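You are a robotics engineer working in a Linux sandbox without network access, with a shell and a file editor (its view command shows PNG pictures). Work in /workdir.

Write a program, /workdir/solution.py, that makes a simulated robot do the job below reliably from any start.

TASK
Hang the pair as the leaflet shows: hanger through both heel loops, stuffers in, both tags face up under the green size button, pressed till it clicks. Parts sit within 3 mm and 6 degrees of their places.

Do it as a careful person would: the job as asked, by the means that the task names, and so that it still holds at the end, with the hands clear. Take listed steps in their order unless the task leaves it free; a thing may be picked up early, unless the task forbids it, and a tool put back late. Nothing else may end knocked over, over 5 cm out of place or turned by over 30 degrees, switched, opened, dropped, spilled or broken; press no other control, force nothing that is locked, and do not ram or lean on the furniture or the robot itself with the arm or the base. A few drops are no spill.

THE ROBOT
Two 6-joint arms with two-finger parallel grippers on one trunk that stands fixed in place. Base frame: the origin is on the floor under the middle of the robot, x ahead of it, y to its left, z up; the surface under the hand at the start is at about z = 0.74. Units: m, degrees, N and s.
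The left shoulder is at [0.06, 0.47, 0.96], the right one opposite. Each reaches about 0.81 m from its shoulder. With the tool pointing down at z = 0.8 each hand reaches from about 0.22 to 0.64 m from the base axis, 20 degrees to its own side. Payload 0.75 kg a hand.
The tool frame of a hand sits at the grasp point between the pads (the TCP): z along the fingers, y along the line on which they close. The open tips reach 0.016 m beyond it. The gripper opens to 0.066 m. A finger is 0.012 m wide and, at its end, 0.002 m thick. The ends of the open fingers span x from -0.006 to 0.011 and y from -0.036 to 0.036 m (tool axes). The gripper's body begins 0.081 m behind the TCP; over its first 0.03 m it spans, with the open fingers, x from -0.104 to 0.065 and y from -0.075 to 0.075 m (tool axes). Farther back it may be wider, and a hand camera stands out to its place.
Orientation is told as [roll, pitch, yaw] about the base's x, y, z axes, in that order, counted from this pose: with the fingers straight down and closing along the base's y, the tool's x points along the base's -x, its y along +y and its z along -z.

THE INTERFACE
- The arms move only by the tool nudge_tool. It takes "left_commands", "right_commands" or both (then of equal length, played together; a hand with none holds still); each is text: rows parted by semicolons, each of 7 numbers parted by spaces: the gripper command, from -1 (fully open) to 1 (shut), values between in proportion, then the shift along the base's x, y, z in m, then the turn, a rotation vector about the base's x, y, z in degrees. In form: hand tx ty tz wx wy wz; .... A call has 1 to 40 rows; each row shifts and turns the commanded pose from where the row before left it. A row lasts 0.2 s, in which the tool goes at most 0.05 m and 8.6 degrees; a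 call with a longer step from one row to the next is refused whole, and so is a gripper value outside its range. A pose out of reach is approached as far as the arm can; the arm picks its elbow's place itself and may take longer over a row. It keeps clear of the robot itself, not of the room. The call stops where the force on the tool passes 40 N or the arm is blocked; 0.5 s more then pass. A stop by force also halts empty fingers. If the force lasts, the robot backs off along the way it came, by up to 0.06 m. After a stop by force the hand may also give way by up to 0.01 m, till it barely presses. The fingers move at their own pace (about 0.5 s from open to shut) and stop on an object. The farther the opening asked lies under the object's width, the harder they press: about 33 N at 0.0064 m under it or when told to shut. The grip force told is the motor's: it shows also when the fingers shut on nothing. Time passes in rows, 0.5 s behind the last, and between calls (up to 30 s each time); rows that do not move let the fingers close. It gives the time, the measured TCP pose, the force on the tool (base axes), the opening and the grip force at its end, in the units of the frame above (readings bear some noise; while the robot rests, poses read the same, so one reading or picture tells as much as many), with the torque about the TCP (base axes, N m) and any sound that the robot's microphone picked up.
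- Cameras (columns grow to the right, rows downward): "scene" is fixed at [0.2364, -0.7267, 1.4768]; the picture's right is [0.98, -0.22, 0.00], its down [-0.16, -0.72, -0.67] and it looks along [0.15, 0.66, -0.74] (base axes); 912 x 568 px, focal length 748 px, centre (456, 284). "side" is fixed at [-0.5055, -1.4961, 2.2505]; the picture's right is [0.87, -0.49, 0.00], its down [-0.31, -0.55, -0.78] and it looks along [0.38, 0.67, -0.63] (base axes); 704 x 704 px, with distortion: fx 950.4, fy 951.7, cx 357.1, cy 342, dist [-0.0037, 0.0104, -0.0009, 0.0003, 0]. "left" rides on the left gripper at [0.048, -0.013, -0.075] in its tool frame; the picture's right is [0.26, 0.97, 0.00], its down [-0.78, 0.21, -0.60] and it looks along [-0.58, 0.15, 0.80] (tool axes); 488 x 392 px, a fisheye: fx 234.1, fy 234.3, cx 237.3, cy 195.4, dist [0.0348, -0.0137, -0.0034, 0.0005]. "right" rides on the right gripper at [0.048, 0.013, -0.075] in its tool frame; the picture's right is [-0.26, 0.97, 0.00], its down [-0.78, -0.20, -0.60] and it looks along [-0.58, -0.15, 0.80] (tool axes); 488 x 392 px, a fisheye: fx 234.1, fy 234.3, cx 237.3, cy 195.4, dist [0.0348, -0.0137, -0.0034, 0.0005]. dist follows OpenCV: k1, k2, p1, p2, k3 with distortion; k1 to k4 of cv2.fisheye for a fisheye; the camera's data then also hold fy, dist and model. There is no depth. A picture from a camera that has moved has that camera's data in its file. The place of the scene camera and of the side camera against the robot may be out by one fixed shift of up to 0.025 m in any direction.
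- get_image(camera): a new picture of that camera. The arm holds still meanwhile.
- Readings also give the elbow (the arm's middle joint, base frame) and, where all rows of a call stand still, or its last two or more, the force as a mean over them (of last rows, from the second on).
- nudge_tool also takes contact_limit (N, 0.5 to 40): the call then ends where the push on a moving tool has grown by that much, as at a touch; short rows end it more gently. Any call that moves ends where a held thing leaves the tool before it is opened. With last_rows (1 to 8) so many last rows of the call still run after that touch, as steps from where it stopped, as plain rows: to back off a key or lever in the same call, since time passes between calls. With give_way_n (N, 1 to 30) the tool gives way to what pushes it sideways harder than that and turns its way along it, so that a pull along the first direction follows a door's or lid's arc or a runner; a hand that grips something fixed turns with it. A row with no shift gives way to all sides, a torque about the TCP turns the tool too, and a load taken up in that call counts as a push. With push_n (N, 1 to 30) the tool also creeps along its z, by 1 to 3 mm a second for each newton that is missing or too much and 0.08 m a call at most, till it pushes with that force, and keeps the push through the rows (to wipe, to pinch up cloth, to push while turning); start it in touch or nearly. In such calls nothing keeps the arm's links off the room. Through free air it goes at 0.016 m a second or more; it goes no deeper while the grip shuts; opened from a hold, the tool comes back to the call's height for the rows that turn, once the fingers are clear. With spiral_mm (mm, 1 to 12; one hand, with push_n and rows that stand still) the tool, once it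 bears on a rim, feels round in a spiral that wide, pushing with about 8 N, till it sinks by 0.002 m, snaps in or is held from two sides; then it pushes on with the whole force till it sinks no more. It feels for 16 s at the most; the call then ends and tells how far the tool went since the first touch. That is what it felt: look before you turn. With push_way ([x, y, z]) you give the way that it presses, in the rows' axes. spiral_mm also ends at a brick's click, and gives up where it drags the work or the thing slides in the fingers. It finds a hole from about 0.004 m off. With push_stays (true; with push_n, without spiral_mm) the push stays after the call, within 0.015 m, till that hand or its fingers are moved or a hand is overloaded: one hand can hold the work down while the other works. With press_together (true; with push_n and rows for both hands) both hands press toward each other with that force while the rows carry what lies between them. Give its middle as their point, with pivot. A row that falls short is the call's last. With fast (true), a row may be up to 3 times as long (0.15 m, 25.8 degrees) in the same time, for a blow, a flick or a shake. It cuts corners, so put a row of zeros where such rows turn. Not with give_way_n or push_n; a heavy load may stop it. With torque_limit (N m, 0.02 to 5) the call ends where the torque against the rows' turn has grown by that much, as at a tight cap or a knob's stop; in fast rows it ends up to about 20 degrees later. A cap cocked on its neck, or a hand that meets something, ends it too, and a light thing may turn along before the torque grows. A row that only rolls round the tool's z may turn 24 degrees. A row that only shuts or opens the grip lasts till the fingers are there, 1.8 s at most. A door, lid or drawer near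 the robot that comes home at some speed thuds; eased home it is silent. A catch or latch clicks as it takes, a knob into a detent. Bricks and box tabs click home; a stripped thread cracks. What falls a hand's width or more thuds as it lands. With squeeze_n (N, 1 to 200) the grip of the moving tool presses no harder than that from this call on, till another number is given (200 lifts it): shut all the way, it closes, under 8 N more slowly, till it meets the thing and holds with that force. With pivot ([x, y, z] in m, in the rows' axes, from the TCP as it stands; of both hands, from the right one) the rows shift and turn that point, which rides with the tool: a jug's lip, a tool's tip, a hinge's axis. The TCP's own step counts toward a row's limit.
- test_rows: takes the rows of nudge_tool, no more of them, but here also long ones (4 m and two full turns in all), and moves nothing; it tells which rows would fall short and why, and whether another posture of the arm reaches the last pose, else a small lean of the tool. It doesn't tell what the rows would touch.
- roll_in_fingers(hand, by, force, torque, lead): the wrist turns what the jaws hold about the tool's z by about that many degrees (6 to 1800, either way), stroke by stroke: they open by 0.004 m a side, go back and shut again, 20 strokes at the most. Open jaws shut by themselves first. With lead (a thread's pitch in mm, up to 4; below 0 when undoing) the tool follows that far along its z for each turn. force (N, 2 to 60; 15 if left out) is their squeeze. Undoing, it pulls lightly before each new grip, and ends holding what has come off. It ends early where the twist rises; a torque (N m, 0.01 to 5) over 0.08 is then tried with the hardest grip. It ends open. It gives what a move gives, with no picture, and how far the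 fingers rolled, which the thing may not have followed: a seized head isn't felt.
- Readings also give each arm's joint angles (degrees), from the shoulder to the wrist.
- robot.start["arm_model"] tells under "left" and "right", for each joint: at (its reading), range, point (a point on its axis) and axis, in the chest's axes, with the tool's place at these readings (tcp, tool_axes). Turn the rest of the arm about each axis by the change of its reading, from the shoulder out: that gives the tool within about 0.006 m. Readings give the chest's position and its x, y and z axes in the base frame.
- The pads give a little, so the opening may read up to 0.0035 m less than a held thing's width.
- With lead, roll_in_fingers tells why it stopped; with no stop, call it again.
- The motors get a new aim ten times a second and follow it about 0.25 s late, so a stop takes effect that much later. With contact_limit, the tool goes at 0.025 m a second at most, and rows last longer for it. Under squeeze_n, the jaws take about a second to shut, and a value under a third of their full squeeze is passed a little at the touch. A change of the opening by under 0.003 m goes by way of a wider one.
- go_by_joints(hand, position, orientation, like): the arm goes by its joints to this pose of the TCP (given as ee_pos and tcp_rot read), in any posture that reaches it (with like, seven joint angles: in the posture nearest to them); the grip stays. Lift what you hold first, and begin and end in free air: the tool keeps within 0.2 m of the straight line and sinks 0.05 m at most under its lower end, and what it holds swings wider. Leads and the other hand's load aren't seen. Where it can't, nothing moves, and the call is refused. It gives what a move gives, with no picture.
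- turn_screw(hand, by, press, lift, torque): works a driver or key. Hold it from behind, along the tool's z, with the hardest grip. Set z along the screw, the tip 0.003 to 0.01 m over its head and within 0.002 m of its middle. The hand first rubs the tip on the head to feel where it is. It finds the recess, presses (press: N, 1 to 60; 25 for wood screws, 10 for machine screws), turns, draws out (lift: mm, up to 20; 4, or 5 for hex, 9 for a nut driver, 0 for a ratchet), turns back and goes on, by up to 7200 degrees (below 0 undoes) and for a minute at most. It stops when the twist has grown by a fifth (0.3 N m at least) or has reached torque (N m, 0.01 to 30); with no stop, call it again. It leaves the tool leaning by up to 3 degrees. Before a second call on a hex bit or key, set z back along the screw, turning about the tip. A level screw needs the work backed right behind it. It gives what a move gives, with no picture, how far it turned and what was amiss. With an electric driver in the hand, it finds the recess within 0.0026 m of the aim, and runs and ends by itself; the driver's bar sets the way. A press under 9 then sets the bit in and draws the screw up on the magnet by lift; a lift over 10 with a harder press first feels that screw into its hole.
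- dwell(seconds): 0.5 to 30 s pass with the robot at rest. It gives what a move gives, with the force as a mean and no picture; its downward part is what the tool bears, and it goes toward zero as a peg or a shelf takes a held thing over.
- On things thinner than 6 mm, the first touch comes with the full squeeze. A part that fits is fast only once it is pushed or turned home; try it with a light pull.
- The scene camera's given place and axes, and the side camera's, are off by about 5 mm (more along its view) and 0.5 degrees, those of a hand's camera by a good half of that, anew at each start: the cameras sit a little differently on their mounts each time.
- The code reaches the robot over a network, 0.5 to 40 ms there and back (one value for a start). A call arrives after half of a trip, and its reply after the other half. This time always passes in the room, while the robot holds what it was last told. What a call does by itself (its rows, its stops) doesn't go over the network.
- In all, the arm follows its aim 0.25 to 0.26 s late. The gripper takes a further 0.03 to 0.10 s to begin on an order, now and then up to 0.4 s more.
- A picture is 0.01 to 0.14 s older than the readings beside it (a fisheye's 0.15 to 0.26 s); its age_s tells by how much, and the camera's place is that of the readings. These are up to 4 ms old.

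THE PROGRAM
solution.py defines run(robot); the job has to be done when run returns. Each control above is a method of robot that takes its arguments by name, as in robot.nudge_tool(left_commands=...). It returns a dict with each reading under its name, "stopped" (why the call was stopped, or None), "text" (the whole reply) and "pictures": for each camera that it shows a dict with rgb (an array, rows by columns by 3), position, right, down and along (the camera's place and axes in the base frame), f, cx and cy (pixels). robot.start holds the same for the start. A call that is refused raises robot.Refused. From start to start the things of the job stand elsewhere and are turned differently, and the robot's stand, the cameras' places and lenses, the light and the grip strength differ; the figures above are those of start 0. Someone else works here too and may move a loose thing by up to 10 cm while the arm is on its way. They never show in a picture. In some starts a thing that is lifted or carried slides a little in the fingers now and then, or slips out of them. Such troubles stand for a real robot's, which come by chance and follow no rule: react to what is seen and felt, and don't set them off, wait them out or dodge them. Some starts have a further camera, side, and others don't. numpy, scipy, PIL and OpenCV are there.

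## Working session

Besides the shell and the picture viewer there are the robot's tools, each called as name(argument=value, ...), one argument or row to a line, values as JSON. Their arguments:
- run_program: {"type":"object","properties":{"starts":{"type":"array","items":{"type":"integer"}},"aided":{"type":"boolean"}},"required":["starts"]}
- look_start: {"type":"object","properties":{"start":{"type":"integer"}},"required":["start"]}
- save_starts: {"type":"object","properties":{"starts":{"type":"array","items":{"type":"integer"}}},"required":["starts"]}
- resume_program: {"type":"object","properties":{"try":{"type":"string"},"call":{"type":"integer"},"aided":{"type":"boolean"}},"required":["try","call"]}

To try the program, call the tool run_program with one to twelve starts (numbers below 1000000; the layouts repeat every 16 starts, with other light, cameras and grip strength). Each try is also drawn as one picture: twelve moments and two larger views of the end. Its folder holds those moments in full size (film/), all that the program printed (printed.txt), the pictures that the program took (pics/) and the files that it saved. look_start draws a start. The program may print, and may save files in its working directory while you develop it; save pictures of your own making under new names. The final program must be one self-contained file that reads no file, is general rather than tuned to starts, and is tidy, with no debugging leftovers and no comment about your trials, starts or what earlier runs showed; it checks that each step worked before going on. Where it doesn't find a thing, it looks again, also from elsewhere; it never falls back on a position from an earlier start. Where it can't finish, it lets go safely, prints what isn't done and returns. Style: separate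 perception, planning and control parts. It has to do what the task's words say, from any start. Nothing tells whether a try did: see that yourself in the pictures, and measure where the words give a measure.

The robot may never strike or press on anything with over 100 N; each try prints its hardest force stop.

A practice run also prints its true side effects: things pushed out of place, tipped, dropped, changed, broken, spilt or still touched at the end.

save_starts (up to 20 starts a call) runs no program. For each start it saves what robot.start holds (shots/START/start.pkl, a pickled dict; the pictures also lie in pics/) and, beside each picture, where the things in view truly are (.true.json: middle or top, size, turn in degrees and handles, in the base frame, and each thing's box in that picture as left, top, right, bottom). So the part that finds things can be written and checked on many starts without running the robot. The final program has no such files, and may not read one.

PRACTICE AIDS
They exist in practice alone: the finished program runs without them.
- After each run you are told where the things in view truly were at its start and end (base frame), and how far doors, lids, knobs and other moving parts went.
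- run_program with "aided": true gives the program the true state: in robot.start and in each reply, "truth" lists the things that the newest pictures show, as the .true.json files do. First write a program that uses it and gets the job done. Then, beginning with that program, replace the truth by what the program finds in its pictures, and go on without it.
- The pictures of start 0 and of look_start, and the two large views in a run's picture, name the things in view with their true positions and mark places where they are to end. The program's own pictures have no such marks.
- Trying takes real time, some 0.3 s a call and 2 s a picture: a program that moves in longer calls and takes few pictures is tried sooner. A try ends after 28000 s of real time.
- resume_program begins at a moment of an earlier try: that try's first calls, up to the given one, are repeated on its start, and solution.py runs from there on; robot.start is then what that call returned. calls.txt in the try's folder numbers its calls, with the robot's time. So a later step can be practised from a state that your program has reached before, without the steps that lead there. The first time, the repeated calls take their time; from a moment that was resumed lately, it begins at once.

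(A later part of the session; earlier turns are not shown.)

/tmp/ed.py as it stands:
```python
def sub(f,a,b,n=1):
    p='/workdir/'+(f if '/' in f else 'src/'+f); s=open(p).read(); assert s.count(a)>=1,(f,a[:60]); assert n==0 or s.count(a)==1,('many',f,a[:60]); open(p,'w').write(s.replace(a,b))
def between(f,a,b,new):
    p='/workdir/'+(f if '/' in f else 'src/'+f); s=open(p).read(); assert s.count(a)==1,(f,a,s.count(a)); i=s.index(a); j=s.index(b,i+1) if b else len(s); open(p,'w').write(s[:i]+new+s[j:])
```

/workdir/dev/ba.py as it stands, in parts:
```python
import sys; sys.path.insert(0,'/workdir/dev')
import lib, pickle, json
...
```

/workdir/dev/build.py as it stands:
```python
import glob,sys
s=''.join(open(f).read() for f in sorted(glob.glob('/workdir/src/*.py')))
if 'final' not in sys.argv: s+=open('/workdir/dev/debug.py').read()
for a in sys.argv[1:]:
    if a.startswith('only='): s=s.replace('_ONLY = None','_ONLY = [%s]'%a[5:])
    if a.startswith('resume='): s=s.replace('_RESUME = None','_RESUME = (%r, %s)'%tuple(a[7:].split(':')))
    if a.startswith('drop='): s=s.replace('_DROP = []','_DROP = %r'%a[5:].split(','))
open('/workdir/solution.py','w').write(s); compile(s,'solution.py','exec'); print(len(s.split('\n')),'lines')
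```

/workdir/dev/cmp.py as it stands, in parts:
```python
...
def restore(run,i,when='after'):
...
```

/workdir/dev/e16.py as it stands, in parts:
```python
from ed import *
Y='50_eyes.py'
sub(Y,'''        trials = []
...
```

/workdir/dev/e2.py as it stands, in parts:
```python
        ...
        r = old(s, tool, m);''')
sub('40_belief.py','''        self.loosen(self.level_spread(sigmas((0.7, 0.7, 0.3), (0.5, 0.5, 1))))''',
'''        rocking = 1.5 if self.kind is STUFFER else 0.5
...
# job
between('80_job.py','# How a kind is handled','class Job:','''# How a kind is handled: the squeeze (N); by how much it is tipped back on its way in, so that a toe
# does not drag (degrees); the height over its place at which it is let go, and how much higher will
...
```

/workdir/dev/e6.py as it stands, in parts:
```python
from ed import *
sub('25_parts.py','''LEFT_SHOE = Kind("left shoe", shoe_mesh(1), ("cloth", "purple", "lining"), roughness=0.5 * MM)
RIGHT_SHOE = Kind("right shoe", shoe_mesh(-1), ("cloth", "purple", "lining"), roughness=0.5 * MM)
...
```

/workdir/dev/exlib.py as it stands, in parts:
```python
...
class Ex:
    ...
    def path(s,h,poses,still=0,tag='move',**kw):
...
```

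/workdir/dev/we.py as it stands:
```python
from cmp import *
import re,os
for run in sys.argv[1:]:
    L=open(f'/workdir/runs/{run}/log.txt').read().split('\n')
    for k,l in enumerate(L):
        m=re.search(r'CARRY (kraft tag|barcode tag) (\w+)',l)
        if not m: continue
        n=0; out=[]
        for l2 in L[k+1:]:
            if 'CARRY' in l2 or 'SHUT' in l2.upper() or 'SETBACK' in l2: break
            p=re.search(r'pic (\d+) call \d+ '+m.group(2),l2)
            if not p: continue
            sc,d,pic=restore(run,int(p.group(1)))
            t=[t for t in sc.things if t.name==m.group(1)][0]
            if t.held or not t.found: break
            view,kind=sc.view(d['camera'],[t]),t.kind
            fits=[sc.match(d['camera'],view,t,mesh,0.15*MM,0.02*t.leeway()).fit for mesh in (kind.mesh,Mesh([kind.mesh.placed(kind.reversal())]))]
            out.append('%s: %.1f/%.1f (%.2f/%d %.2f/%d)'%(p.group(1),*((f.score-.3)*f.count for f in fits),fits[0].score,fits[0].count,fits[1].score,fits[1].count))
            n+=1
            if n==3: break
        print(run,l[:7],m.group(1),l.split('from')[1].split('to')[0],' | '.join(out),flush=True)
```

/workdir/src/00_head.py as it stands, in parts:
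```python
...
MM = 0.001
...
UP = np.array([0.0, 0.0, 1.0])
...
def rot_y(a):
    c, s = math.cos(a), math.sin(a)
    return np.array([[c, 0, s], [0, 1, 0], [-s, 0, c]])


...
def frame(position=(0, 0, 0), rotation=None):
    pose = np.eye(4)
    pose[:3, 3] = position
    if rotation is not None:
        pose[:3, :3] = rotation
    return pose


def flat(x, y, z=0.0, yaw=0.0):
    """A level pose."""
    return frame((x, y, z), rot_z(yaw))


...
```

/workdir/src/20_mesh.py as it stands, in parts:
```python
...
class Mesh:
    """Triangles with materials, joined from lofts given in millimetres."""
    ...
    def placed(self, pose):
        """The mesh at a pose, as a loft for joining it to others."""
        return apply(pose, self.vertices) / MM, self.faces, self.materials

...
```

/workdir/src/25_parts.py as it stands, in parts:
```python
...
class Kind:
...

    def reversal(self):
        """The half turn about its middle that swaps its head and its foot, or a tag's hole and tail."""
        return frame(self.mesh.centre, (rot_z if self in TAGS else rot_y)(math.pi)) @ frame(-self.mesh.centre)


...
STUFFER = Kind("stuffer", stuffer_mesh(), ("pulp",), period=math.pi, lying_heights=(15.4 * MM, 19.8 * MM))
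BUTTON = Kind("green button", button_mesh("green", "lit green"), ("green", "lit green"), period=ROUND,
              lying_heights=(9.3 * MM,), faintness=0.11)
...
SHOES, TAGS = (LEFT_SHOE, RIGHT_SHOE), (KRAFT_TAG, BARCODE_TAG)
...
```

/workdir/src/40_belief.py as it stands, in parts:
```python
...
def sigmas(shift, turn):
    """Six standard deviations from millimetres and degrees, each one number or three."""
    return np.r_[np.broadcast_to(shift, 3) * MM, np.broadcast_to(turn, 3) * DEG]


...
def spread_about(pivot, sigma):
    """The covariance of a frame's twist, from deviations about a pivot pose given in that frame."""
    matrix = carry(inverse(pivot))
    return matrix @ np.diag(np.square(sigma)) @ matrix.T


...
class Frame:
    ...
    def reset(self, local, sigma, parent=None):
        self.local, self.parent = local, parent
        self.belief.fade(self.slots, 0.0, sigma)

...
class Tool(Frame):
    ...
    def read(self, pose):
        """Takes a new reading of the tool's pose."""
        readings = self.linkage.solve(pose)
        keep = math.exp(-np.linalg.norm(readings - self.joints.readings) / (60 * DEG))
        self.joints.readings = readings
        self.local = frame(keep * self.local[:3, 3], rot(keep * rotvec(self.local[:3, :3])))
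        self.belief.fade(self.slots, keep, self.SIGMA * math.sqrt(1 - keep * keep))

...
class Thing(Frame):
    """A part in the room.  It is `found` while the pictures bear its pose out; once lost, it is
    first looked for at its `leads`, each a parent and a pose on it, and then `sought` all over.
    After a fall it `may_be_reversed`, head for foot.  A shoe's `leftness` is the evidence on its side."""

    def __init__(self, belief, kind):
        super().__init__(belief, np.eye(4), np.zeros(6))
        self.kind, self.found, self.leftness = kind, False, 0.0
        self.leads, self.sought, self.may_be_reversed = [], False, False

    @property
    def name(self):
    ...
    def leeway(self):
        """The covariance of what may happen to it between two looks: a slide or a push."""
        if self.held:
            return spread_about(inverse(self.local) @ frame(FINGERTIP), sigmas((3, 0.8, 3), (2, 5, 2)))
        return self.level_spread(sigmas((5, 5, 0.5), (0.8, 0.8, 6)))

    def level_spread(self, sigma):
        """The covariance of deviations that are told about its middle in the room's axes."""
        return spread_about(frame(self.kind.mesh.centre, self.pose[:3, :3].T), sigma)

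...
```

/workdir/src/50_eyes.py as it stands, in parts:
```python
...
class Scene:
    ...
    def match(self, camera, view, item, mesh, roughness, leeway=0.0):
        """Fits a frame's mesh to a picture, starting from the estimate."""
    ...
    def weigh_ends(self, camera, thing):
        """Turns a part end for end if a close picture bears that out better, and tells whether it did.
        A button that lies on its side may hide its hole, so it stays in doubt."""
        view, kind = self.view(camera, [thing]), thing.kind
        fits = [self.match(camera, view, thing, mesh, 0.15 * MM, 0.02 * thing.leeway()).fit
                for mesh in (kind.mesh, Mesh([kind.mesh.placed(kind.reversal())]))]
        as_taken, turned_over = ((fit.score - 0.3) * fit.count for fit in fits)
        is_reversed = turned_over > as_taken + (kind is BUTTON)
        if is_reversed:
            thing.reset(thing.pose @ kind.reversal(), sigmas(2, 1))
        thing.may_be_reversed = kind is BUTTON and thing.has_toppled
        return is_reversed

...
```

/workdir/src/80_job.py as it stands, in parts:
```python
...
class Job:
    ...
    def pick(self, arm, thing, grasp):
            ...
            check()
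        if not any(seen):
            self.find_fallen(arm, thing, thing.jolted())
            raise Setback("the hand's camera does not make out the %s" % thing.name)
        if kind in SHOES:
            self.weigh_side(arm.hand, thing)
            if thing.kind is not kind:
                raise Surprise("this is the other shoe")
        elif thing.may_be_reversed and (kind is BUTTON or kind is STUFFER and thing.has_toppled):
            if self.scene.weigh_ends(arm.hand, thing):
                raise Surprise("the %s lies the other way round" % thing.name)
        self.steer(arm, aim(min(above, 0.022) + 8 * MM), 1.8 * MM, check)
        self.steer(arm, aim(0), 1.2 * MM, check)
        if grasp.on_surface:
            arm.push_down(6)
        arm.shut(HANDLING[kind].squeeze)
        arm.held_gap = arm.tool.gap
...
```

View /workdir/v/o.png

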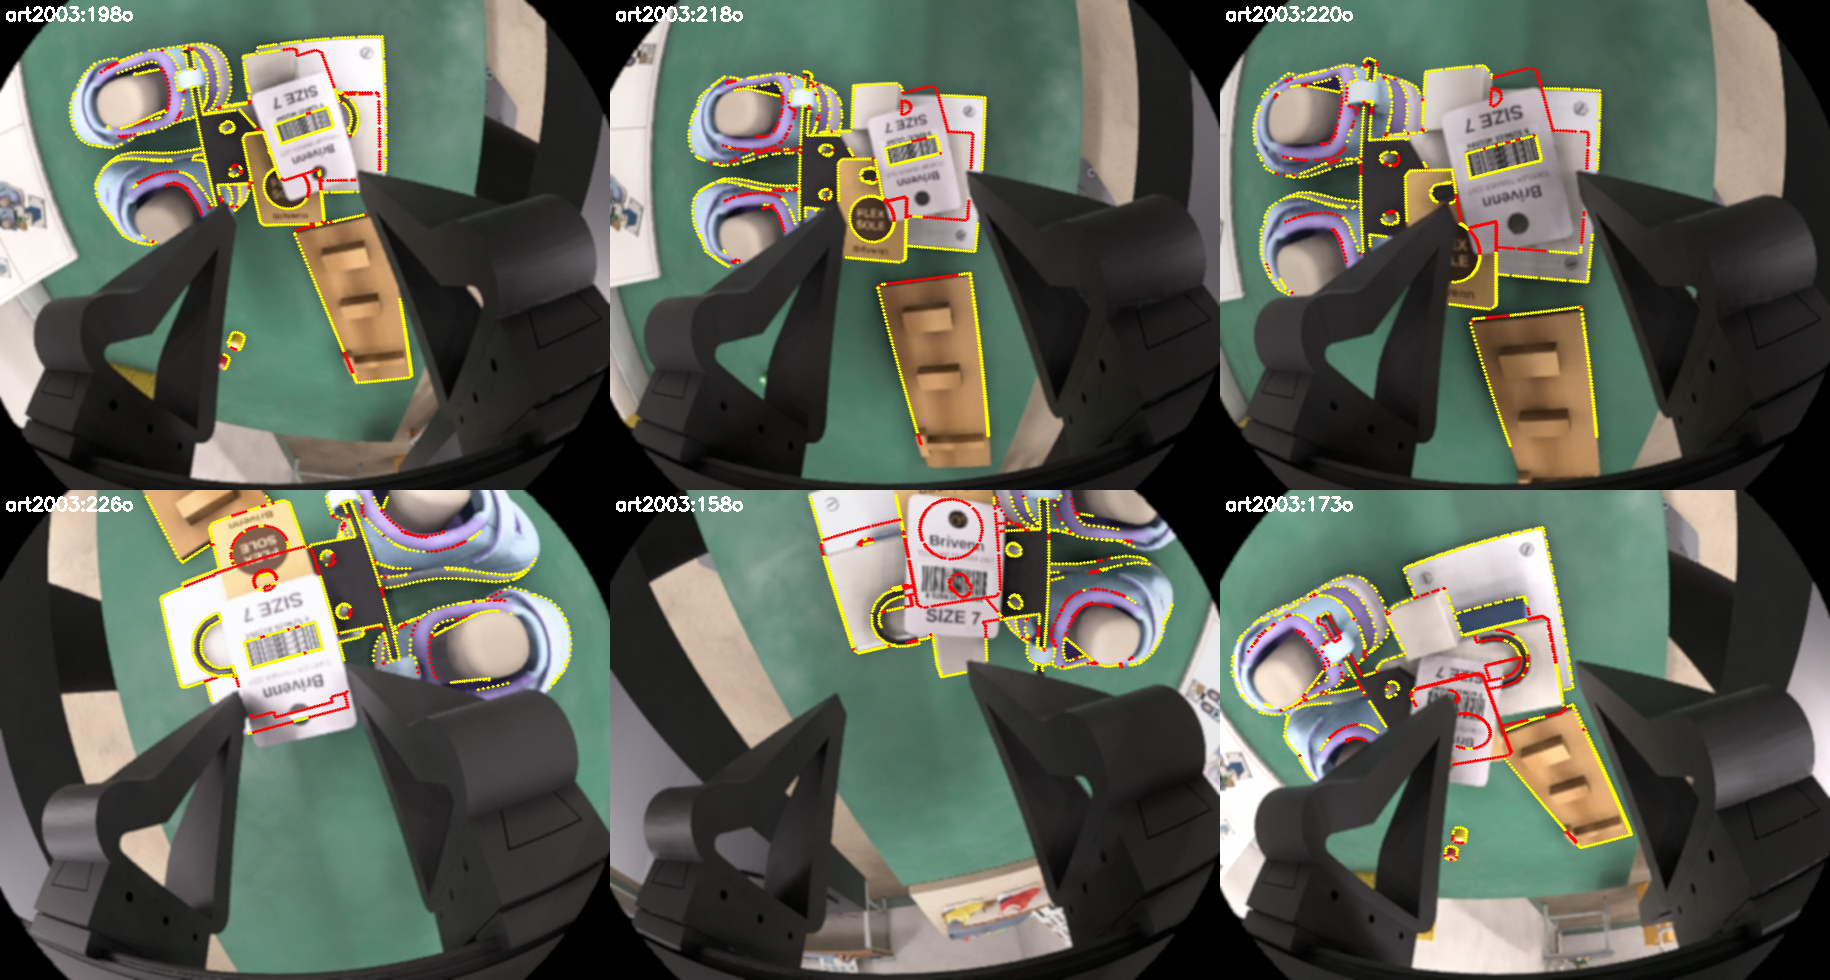

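```bash
cd /workdir/dev && cat > /tmp/e.py <<'EOF'
import sys; sys.path.insert(0,'/workdir/dev')
from ed import *
between('25_parts.py','    def reversal(self):','\n\nROUND','''    def reversals(self):
        """The half turns that leave it much alike: head for foot, or a tag's hole for its tail, about
        the middle of its card or of its print."""
        if self in TAGS:
            return [flat(2 * middle * MM, 0, 0, math.pi) for middle in (-19.9, -25.5)]
        return [frame(2 * self.mesh.centre[2] * UP, rot_y(math.pi))]
''')
sub('50_eyes.py','''        fits = [self.match(camera, view, thing, mesh, 0.15 * MM, 0.02 * thing.leeway()).fit
                for mesh in (kind.mesh, Mesh([kind.mesh.placed(kind.reversal())]))]
        as_taken, turned_over = ((fit.score - 0.3) * fit.count for fit in fits)
        is_reversed = turned_over > as_taken + (kind is BUTTON)
        if is_reversed:
            thing.reset(thing.pose @ kind.reversal(), sigmas(2, 1))
''','''        fits = [self.match(camera, view, thing, Mesh([kind.mesh.placed(turn)]), 0.15 * MM, 0.02 * thing.leeway()).fit
                for turn in [np.eye(4)] + kind.reversals()]
        as_taken, *turned = ((fit.score - 0.3) * fit.count for fit in fits)
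        is_reversed = max(turned) > as_taken + (kind is BUTTON)
        if is_reversed:
            thing.reset(thing.pose @ kind.reversals()[np.argmax(turned)], sigmas(2, 1))
''')
sub('80_job.py','''        elif thing.may_be_reversed and (kind is BUTTON or kind is STUFFER and thing.has_toppled):''','''        elif thing.may_be_reversed and (kind is BUTTON or kind in TAGS or kind is STUFFER and thing.has_toppled):''')
sub('40_belief.py','''After a fall it `may_be_reversed`, head for foot.''','''After a fall it `may_be_reversed`, end for end.''')
EOF
cat ed.py; python /tmp/e.py; grep -n "def reversals" -B3 -A12 ../src/25_parts.py
python - <<'EOF'
s=open('/workdir/dev/we.py').read()
s=s.replace("for mesh in (kind.mesh,Mesh([kind.mesh.placed(kind.reversal())]))]","for mesh in [Mesh([kind.mesh.placed(x)]) for x in [np.eye(4)]+kind.reversals()]]")
s=s.replace("out.append('%s: %.1f/%.1f (%.2f/%d %.2f/%d)'%(p.group(1),*((f.score-.3)*f.count for f in fits),fits[0].score,fits[0].count,fits[1].score,fits[1].count))","out.append('%s: %.0f/%.0f/%.0f'%(p.group(1),*((f.score-.3)*f.count for f in fits)))")
open('/workdir/dev/we.py','w').write(s)
EOF
python we.py 043_start2003 043_start2002 043_start2008 043_start2009 043_start2010 043_start2013 041_start2000 041_start2001 041_start2006 041_start2009 041_start2012 036_start1044
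```

```text
def sub(f,a,b,n=1):
    p='/workdir/'+(f if '/' in f else 'src/'+f); s=open(p).read(); assert s.count(a)>=1,(f,a[:60]); assert n==0 or s.count(a)==1,('many',f,a[:60]); open(p,'w').write(s.replace(a,b))
def between(f,a,b,new):
    p='/workdir/'+(f if '/' in f else 'src/'+f); s=open(p).read(); assert s.count(a)==1,(f,a,s.count(a)); i=s.index(a); j=s.index(b,i+1) if b else len(s); open(p,'w').write(s[:i]+new+s[j:])
156-        lying = [frame(height * UP, turn(math.pi / 2)) for height, turn in zip(self.lying_heights, (rot_x, rot_y))]
157-        return [(np.eye(4), self.period)] + [(stance, math.pi) for stance in lying]
158-
159:    def reversals(self):
160-        """The half turns that leave it much alike: head for foot, or a tag's hole for its tail, about
161-        the middle of its card or of its print."""
162-        if self in TAGS:
163-            return [flat(2 * middle * MM, 0, 0, math.pi) for middle in (-19.9, -25.5)]
164-        return [frame(2 * self.mesh.centre[2] * UP, rot_y(math.pi))]
165-
166-
167-ROUND = 1e-6
168-JIG = Kind("jig", jig_mesh(), ("blue", "white", "metal"), roughness=0.35 * MM)
169-REST = Kind("rest", rest_mesh(), ("wood", "kraft"), roughness=0.5 * MM)
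170-HANGER = Kind("hanger", hanger_mesh(), ("black",))
171-KRAFT_TAG = Kind("kraft tag", tag_mesh("kraft"), ("kraft",))
043_start2003  424.6  kraft tag  [324.  37. 762.] 14  121: 99/49/18 | 124: 113/49/21 | 125: 111/42/16
043_start2003  464.9  barcode tag  [339. -26. 762.] 14  133: 91/51/11 | 134: 100/50/13 | 135: 93/44/4
043_start2003  508.4  barcode tag  [ 351. -159.  832.] -100  146: 32/86/-3 | 147: 38/103/-14 | 148: -40/-24/-48
043_start2003  535.0  barcode tag  [ 344. -170.  823.] -97  152: 12/-30/-6 | 153: -7/-37/-28 | 154: -41/-52/-49
043_start2003  550.2  barcode tag  [ 316. -130.  809.] 94  158: 11/18/-1 | 159: -2/6/-16 | 160: -12/-19/-29
043_start2003  621.3  barcode tag  [ 316. -128.  809.] 91  173: 1/9/-37 | 174: -1/5/-52 | 175: -2/6/-46
043_start2003  699.7  kraft tag  [ 351. -146.  814.] -105  188: 33/18/-17 | 189: 20/8/-37 | 190: 8/3/-53
043_start2003  747.2  barcode tag  [ 338. -183.  817.] -78  198: 32/-23/38 | 199: 36/-28/28 | 200: 23/-33/22
043_start2003  763.3  barcode tag  [ 341. -183.  816.] -73  202: 13/-20/0 | 203: -10/-16/-16 | 206: -36/-41/-26
043_start2003  788.4  barcode tag  [ 337. -192.  815.] -72  213: 22/-10/20 | 214: 27/-12/20 | 215: 26/-14/19
043_start2003  814.6  barcode tag  [ 333. -178.  814.] -72  218: 13/-21/28 | 219: 19/-28/23 | 220: 17/-32/12
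043_start2002  454.2  kraft tag  [450. 201. 762.] -7  116: 105/51/17 | 117: 104/46/15 | 118: 104/43/9
043_start2002  506.3  barcode tag  [441. 137. 762.] -7  126: 112/64/22 | 127: 112/65/18 | 128: 107/58/15
043_start2002  551.2  barcode tag  [438. 152. 763.] 43  139: 118/66/28 | 140: 121/65/28 | 141: 118/62/25
043_start2008  407.0  kraft tag  [360. 273. 762.] 2  107: 81/36/-1 | 108: 90/39/5 | 109: 95/37/9
043_start2008  452.7  kraft tag  [372. 116. 740.] -40  120: 111/55/10 | 121: 109/49/11 | 122: 104/43/9
043_start2008  485.9  barcode tag  [362. 208. 762.] 2  130: 111/57/31 | 131: 118/53/33 | 132: 112/50/30
043_start2009  525.3  kraft tag  [403. 169. 762.] -1  128: 91/25/31 | 129: 109/40/31 | 130: 102/33/26
043_start2009  569.9  kraft tag  [399. 170. 763.] 47  141: 99/34/18 | 142: 99/29/29 | 143: 102/23/38
043_start2009  601.6  kraft tag  [403. 170. 762.] -2  151: 94/46/4 | 152: 87/33/8 | 153: 86/33/11
043_start2009  638.4  barcode tag  [401. 104. 762.] -1  163: 98/44/12 | 164: 87/47/24 | 165: 74/37/17
043_start2010  446.7  kraft tag  [386. 238. 762.] 5  107: 81/41/-2 | 108: 84/39/1 | 109: 74/34/-4
043_start2010  494.4  kraft tag  [412.  13. 740.] -68  120: 62/2/21 | 121: 86/6/35 | 122: 92/15/32
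043_start2010  578.1  kraft tag  [402.  28. 742.] -71  139: 92/39/13 | 140: 92/37/15 | 141: 81/16/10
043_start2010  615.2  barcode tag  [392. 173. 762.] 5  149: 119/61/26 | 150: 105/65/36 | 151: 99/59/37
043_start2013  627.9  kraft tag  [388. 143. 762.] -20  148: 85/42/-5 | 149: 89/37/4 | 150: 86/31/-5
043_start2013  670.0  barcode tag  [367.  82. 762.] -19  158: 128/71/29 | 159: 130/74/25 | 160: 128/68/27
043_start2013  699.0  barcode tag  [363. 100. 762.] 41  168: 106/55/18 | 169: 109/65/26 | 170: 106/66/23
043_start2013  745.8  barcode tag  [402. -41. 816.] 76  181: 94/45/12 | 182: 88/38/10 | 183: 87/35/11
041_start2000  389.1  kraft tag  [318. 212. 762.] -8  112: 102/50/17 | 113: 109/48/19 | 114: 104/40/15
041_start2000  432.6  kraft tag  [356. 125. 746.] -22  125: 79/31/13 | 126: 84/37/31 | 127: 90/27/30
041_start2000  474.6  barcode tag  [311. 147. 762.] -8  135: 102/49/31 | 136: 106/49/32 | 137: 97/41/27
041_start2001  417.2  kraft tag  [396. 197. 762.] 9  112: 76/20/14 | 113: 80/16/25 | 114: 81/11/29
041_start2001  464.9  kraft tag  [381. 182. 762.] 64  125: 2/-21/-35 | 127: 47/8/-16 | 128: 69/18/-3
041_start2001  501.2  barcode tag  [406. 132. 762.] 9  138: 99/44/25 | 139: 109/48/28 | 140: 114/50/32
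041_start2006  314.7  kraft tag  [304. 168. 762.] -11  95: 90/25/26 | 96: 74/-1/17 | 97: 74/-4/15
041_start2006  361.3  kraft tag  [307. 166. 761.] -5  109: 95/43/9 | 110: 106/45/16 | 111: 108/40/15
041_start2006  391.7  barcode tag  [292. 104. 762.] -11  119: 81/34/16 | 120: 81/40/22 | 121: 81/44/29
041_start2009  545.6  kraft tag  [401. 170. 762.] -1  140: 97/46/5 | 141: 89/34/9 | 142: 86/29/3
041_start2009  589.9  barcode tag  [396. 102. 763.] 1  153: 62/50/-6 | 154: 83/59/34 | 155: 71/50/21
041_start2009  635.6  barcode tag  [398. 170. 762.] -1  166: 42/37/-13 | 167: 57/43/-16 | 168: 59/42/-19
041_start2009  702.3  kraft tag  [389.  85. 759.] -62  184: 39/-13/-5 | 185: 44/-17/-2 | 186: 35/-17/1
041_start2009  760.2  kraft tag  [397.  67. 764.] -61  192: 24/-14/-24 | 194: 31/-12/-18 | 195: -65/-65/-65
041_start2009  794.4  barcode tag  [401. -59. 813.] 0  199: 1/-5/-34 | 201: -6/-5/-38
041_start2009  821.3  kraft tag  [392.  54. 745.] -73  207: 28/-16/-16 | 208: 35/-13/-3 | 209: -15/-51/-13
041_start2012  503.8  kraft tag  [388.  99. 762.] -1  127: 87/44/3 | 128: 92/43/4 | 130: 95/47/3
041_start2012  555.5  kraft tag  [375. 116. 762.] 64  142: 108/47/14 | 143: 102/35/22 | 144: 98/33/23
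041_start2012  592.2  barcode tag  [384.  29. 762.] -7  153: 114/61/22 | 154: 116/63/28 | 155: 120/71/30
036_start1044  307.1  kraft tag  [330. 139. 762.] 14  85: 103/49/9 | 86: 93/36/20 | 87: 81/23/22
036_start1044  353.5  kraft tag  [ 344. -133.  816.] -32  94: 83/41/10 | 95: 87/41/6 | 96: 87/40/8
036_start1044  388.8  barcode tag  [346.  76. 762.] 14  104: 109/52/21 | 105: 108/60/23 | 106: 91/59/17
```

```bash
cd /workdir/dev && sed -n '/^class Thing/,/^class /p' ../src/40_belief.py; sed -n '/^def best_fit/,/^def /p' ../src/*.py; sed -n '/^def fits_near/,/^def /p' ../src/45_detect.py
cat > we2.py <<'EOF'
from cmp import *
for run,p,name in [('043_start2003',i,'barcode tag') for i in (146,152,158,173,198,202,213,218,219)]+[('041_start2009',153,'barcode tag'),('041_start2009',166,'barcode tag'),('041_start2009',184,'kraft tag'),('041_start2009',199,'barcode tag'),('041_start2001',125,'kraft tag'),('043_start2010',120,'kraft tag'),('043_start2013',181,'barcode tag')]:
    sc,d,pic=restore(run,p); t=[t for t in sc.things if t.name==name][0]
    view,kind=sc.view(d['camera'],[t]),t.kind; out=[]
    for lee in (0.02*t.leeway(),t.leeway(),spread_about(frame(kind.mesh.centre),sigmas(4,6)),spread_about(frame(kind.mesh.centre),sigmas(6,10))):
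        fits=[sc.match(d['camera'],view,t,Mesh([kind.mesh.placed(x)]),0.15*MM,lee).fit for x in [np.eye(4)]+kind.reversals()]
        out.append('/'.join('%4.0f'%((f.score-.3)*f.count) for f in fits))
    print(run,p,' | '.join(out),flush=True)
EOF
python we2.py
```

```text
class Thing(Frame):
    """A part in the room.  It is `found` while the pictures bear its pose out; once lost, it is
    first looked for at its `leads`, each a parent and a pose on it, and then `sought` all over.
    After a fall it `may_be_reversed`, end for end.  A shoe's `leftness` is the evidence on its side."""

    def __init__(self, belief, kind):
        super().__init__(belief, np.eye(4), np.zeros(6))
        self.kind, self.found, self.leftness = kind, False, 0.0
        self.leads, self.sought, self.may_be_reversed = [], False, False

    @property
    def name(self):
        return self.kind.name

    @property
    def held(self):
        return isinstance(self.parent, Tool)

    @property
    def has_toppled(self):
        return tilt_of(self.pose) > 55 * DEG

    @property
    def middle(self):
        return apply(self.pose, self.kind.mesh.centre)

    def leeway(self):
        """The covariance of what may happen to it between two looks: a slide or a push."""
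        if self.held:
            return spread_about(inverse(self.local) @ frame(FINGERTIP), sigmas((3, 0.8, 3), (2, 5, 2)))
        return self.level_spread(sigmas((5, 5, 0.5), (0.8, 0.8, 6)))

    def level_spread(self, sigma):
        """The covariance of deviations that are told about its middle in the room's axes."""
        return spread_about(frame(self.kind.mesh.centre, self.pose[:3, :3].T), sigma)

    def jolted(self):
        """Leads for a thing that may have been jolted: in its place, higher up, or tipped some way."""
        middle = frame(self.kind.mesh.centre)
        tips = [middle @ frame((0, 0, 0), rot(18 * DEG * np.array(axis))) @ inverse(middle)
                for axis in ((0, 0, 0), (1, 0, 0), (-1, 0, 0), (0, 1, 0), (0, -1, 0))]
        return [(self.parent, self.local)] + [(self.parent, raised(self.local @ tip, 8 * MM)) for tip in tips]

    def settle(self, parent, stance):
        """The thing has been let go, and lies on its parent as high and as tilted as the stance.
        A stuffer may rock sideways in its shoe."""
        self.attach(parent)
        self.local = settled(self.local, stance @ flat(0, 0, 0, yaw_of(inverse(stance) @ self.local)))
        self.loosen(self.level_spread(sigmas((0.7, 0.7, 0.3), (0.5, 0.5, 1))))
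        if self.kind is STUFFER and parent:
            self.loosen(np.diag(sigmas(0, (1.8, 0, 0)) ** 2))


def best_fit(view, mesh, guess, spread, roughness):
    """Fits from further starts until one fit is sure."""
    best = EdgeFit(view, mesh, guess, spread, roughness).search().refine()
    for start in list(best.other_starts):
        if best.merit > SURE_MATCH:
            break
        fit = EdgeFit(view, mesh, guess, spread, roughness, start).search().refine()
        best = max(best, fit, key=lambda one: one.merit - 0.003 * one.surprise)
    return best


# ======================================================================================
# Perception: one Gaussian estimate of arms, cameras and things
# ======================================================================================

def sigmas(shift, turn):
def fits_near(view, camera, mesh, roughness, poses, sigma):
    """The best few fits of a mesh that lies near one of these poses, by deviations in the room's axes."""
    fits = [EdgeFit(view, mesh, inverse(camera) @ pose, spread_about(frame(mesh.centre, pose[:3, :3].T), sigma),
                    roughness).search() for pose in poses]
    fits.sort(key=lambda fit: -fit.merit)
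    return sorted((fit.refine() for fit in fits[:4 + len(fits) // 12]), key=lambda fit: -fit.merit)


class TableMap:
    """Which cells of the table have been seen bare, and for each viewpoint which lay behind
    something strange."""

    TALLEST = 0.3

    def __init__(self):
        self.bare = np.zeros(SEARCH_GRID.shape, bool)
        self.plain = np.ones(SEARCH_GRID.shape, bool)
        self.strange = []

    def add(self, picture, camera, labels):
        laid = seen_from_above(picture, camera, labels, TABLE_Z)
        bare = np.isin(laid, [MATERIAL[name] for name in ("table", "green", "lit green")])
        self.bare |= cv2.erode(np.uint8(bare), np.ones((3, 3))) > 0
        self.strange.append((camera[:3, 3], np.uint8(~bare & (laid != MATERIAL["unknown"]))))
        self._mark_plain()

    def explain(self, points):
        """What lay behind a known body, given by its points, is strange no more."""
        for eye, cells in self.strange:
            shadow = eye + (points - eye) * (eye[2] - TABLE_Z) / np.maximum(eye[2] - points[:, 2:], 0.01)
            outline = cv2.convexHull(np.c_[SEARCH_GRID.index(shadow)[::-1]].astype(np.int32))
            cv2.fillConvexPoly(cells, outline, 0)
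            cv2.polylines(cells, [outline], True, 0, 3)
        self._mark_plain()

    def _mark_plain(self):
        self.plain = (cv2.dilate(np.uint8(self.support()), np.ones((11, 11))) > 0) & (self.heights() == TABLE_Z)

    def support(self):
        """The cells that belong to the table's top."""
        if not self.bare.any():
            return self.bare
        _, patches, stats, _ = cv2.connectedComponentsWithStats(np.uint8(self.bare))
        cells = np.argwhere(patches == 1 + np.argmax(stats[1:, cv2.CC_STAT_AREA]))
        return cv2.fillConvexPoly(np.zeros(self.bare.shape, np.uint8), cv2.convexHull(cells[:, ::-1]), 1) > 0

    def heights(self):
        """A cautious height for whatever else stands on the table or behind it."""
        beyond_edge = np.maximum.accumulate(self.support(), axis=0)
        strange = np.any([cells for _, cells in self.strange], axis=0)
        blocked = cv2.morphologyEx(np.uint8(strange & ~self.bare & beyond_edge), cv2.MORPH_OPEN, np.ones((5, 5)))
        _, patches, stats, _ = cv2.connectedComponentsWithStats(blocked)
        tall = np.minimum(self.TALLEST, 2 * SEARCH_GRID.cell * np.sqrt(stats[:, cv2.CC_STAT_AREA]))
        return TABLE_Z + np.where(patches > 0, tall[patches], 0)


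043_start2003 146   32/  86/  -3 |   32/  87/  57 |   32/  87/  57 |   36/  87/  57
043_start2003 152   12/ -30/  -6 |   13/ -14/  -4 |   17/   3/  11 |   18/  81/  53
043_start2003 158   11/  18/  -1 |   12/  18/  14 |   14/  19/  24 |    8/  23/  32
043_start2003 173    1/   9/ -37 |    7/  12/   8 |   28/  12/   9 |    9/  17/   9
043_start2003 198   32/ -23/  38 |   32/  39/  40 |   33/  47/  49 |   34/  48/  50
043_start2003 202   13/ -20/   0 |   16/   9/   3 |   26/  21/  63 |   34/  45/  40
043_start2003 213   22/ -10/  20 |   24/  20/  20 |   30/  63/  66 |   29/  63/  67
043_start2003 218   13/ -21/  28 |   17/  33/  31 |   18/  40/  44 |   19/  41/  44
043_start2003 219   19/ -28/  23 |   23/  35/  25 |   32/  58/  59 |   20/  53/  38
041_start2009 153   62/  50/  -6 |   62/  50/  47 |   62/  51/  41 |   62/  51/  41
041_start2009 166   42/  37/ -13 |   43/  38/  35 |   43/  38/  10 |   44/  38/  12
041_start2009 184   39/ -13/  -5 |   42/  -4/  -4 |   42/  -5/  -3 |   40/  -8/  -0
041_start2009 199    1/  -5/ -34 |   -5/  -8/ -35 |   -3/  -6/ -35 |    5/ -31/ -16
041_start2001 125    2/ -21/ -35 |    4/ -21/ -34 |    4/ -21/ -35 |    8/ -21/ -17
043_start2010 120   62/   2/  21 |   67/  22/  23 |   79/  30/  31 |   79/  32/  31
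043_start2013 181   94/  45/  12 |   94/  46/  48 |   94/  46/  37 |   94/  51/  37
```

```bash
cd /workdir/dev && cat > /tmp/e.py <<'EOF'
import sys; sys.path.insert(0,'/workdir/dev')
from ed import *
between('25_parts.py','    def reversals(self):','\n\nROUND','''    def reversal(self):
        """The half turn about its middle that swaps its head and its foot, or a tag's hole and tail."""
        return frame(self.mesh.centre, (rot_z if self in TAGS else rot_y)(math.pi)) @ frame(-self.mesh.centre)
''')
between('50_eyes.py','    def weigh_ends(self','        thing.may_be_reversed = kind is BUTTON','''    def weigh_ends(self, camera, thing):
        """Turns a part end for end if a close picture bears that out better, and tells whether it did.
        A tag that was taken the wrong way round may be well off in place and tilt too.  A button that
        lies on its side may hide its hole, so it stays in doubt."""
        view, kind = self.view(camera, [thing]), thing.kind
        leeway = thing.level_spread(sigmas(6, 10)) if kind in TAGS else 0.02 * thing.leeway()
        fits = [self.match(camera, view, thing, mesh, 0.15 * MM, leeway).fit
                for mesh in (kind.mesh, Mesh([kind.mesh.placed(kind.reversal())]))]
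        as_taken, turned_over = ((fit.score - 0.3) * fit.count for fit in fits)
        is_reversed = turned_over > as_taken + (kind is BUTTON)
        if is_reversed:
            thing.reset(self.cameras[camera].pose @ fits[1].pose @ kind.reversal(), sigmas(2, 1))
''')
EOF
python /tmp/e.py; cd /workdir; diff -r bak/src_1230 src; awk 'length>120' src/*.py; grep -n "_DROP" -A6 dev/debug.py | sed -n 8,40p | cut -c1-250; python dev/build.py only=0,5,6,7 drop=tag; cat dev/ev.sh
```

```text
diff -r bak/src_1230/25_parts.py src/25_parts.py
160,161c160,161
<         """The half turn about its middle that swaps its head and its foot."""
<         return frame(2 * self.mesh.centre[2] * UP, rot_y(math.pi))
---
>         """The half turn about its middle that swaps its head and its foot, or a tag's hole and tail."""
>         return frame(self.mesh.centre, (rot_z if self in TAGS else rot_y)(math.pi)) @ frame(-self.mesh.centre)
diff -r bak/src_1230/40_belief.py src/40_belief.py
155c155
<     After a fall it `may_be_reversed`, head for foot.  A shoe's `leftness` is the evidence on its side."""
---
>     After a fall it `may_be_reversed`, end for end.  A shoe's `leftness` is the evidence on its side."""
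diff -r bak/src_1230/50_eyes.py src/50_eyes.py
174c174,175
<         A button that lies on its side may hide its hole, so it stays in doubt."""
---
>         A tag that was taken the wrong way round may be well off in place and tilt too.  A button that
>         lies on its side may hide its hole, so it stays in doubt."""
176c177,178
<         fits = [self.match(camera, view, thing, mesh, 0.15 * MM, 0.02 * thing.leeway()).fit
---
>         leeway = thing.level_spread(sigmas(6, 10)) if kind in TAGS else 0.02 * thing.leeway()
>         fits = [self.match(camera, view, thing, mesh, 0.15 * MM, leeway).fit
181c183
<             thing.reset(thing.pose @ kind.reversal(), sigmas(2, 1))
---
>             thing.reset(self.cameras[camera].pose @ fits[1].pose @ kind.reversal(), sigmas(2, 1))
diff -r bak/src_1230/60_plan.py src/60_plan.py
176a177,180
> # About where either hand's camera sits in the tool frame.
> EYE = np.array([0.048, 0, -0.075])
> 
> 
199c203
<     seen = apply(inverse(grasp.pose), point) - (0.048, 0, -0.075)
---
>     seen = apply(inverse(grasp.pose), point) - EYE
202a207,211
> def grazing_cost(grasp):
>     """What it costs that the hand's camera sees a flat part nearly edge-on."""
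>     return 0.6 * max(0, 20 - math.asin(unit(apply(grasp.pose, EYE))[2]) / DEG)
> 
> 
256,258c265,267
<     return grasps + [replace(pinch(x, 1.8 + 5 * sine(pitch), heading, pitch, 0, 40, 4, 5 + abs(pitch) / 4),
<                              on_surface=True)
<                      for x in (-36, -24) for heading in (0, 180) for pitch in range(-20, 21, 5)]
---
>     grasps += [replace(pinch(x, 1.8 + 5 * sine(pitch), heading, pitch, 0, 40, 4, 5 + abs(pitch) / 4), on_surface=True)
>                for x in (-36, -24) for heading in (0, 180) for pitch in range(-20, 21, 5)]
>     return [replace(grasp, cost=grasp.cost + grazing_cost(grasp)) for grasp in grasps]
diff -r bak/src_1230/80_job.py src/80_job.py
196c196
<         elif thing.may_be_reversed and (kind is BUTTON or kind is STUFFER and thing.has_toppled):
---
>         elif thing.may_be_reversed and (kind is BUTTON or kind in TAGS or kind is STUFFER and thing.has_toppled):
--
65:        if load and len(path) > 9 and load.name.split()[-1] in _DROP and _RNG.random() < 0.6: _DROP.remove(load.name.split()[-1]); _ST['drop'] = s.hand
66-        try: old(s, path, learn)
67-        finally:
68-            e = twist_between(s.tool.pose_at(path[-1]), s.tool.pose); m = twist_between(s.tool.pose_at(q0), s.tool.pose_at(path[-1]))
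69-            _log('    mv', s.hand[0], 'n%d %.1fmm' % (len(path), np.linalg.norm(m[:3]) / MM), 'err', np.round(e[:3] / MM, 1), np.round(e[3:] / DEG, 1), 'dq', np.clip((path[-1] - q0) / DEG, -9, 9), 'qe', (s.readings - path[-1]) / DEG, 'trim', s.tri
70-    @_wrap(Arm, 'push_down')
71-    def _(old, s, f):
3079 lines
#!/bin/bash
for r in /workdir/runs/$1_*; do echo $(basename $r) c$(grep -c CARRY $r/log.txt) $(grep -E "SETBACK|BRINGFAIL|UNLOADFAIL|EXC|REFIND|GOREF|GOSTOP" $r/log.txt | sed 's/SETBACK [^:]*: //' | cut -c1-70 | head -8 | tr '\n' '|') $(grep "END cpu" $r/log.txt| tail -1 | cut -c1-30); done
```

```bash
cd /workdir; python dev/build.py only=0,5,6,7 drop=tag,tag; grep -n "^_DROP\|^_ONLY" solution.py
```

```text
3079 lines
2944:_ONLY = [0,5,6,7]
2945:_DROP = ['tag', 'tag']
```

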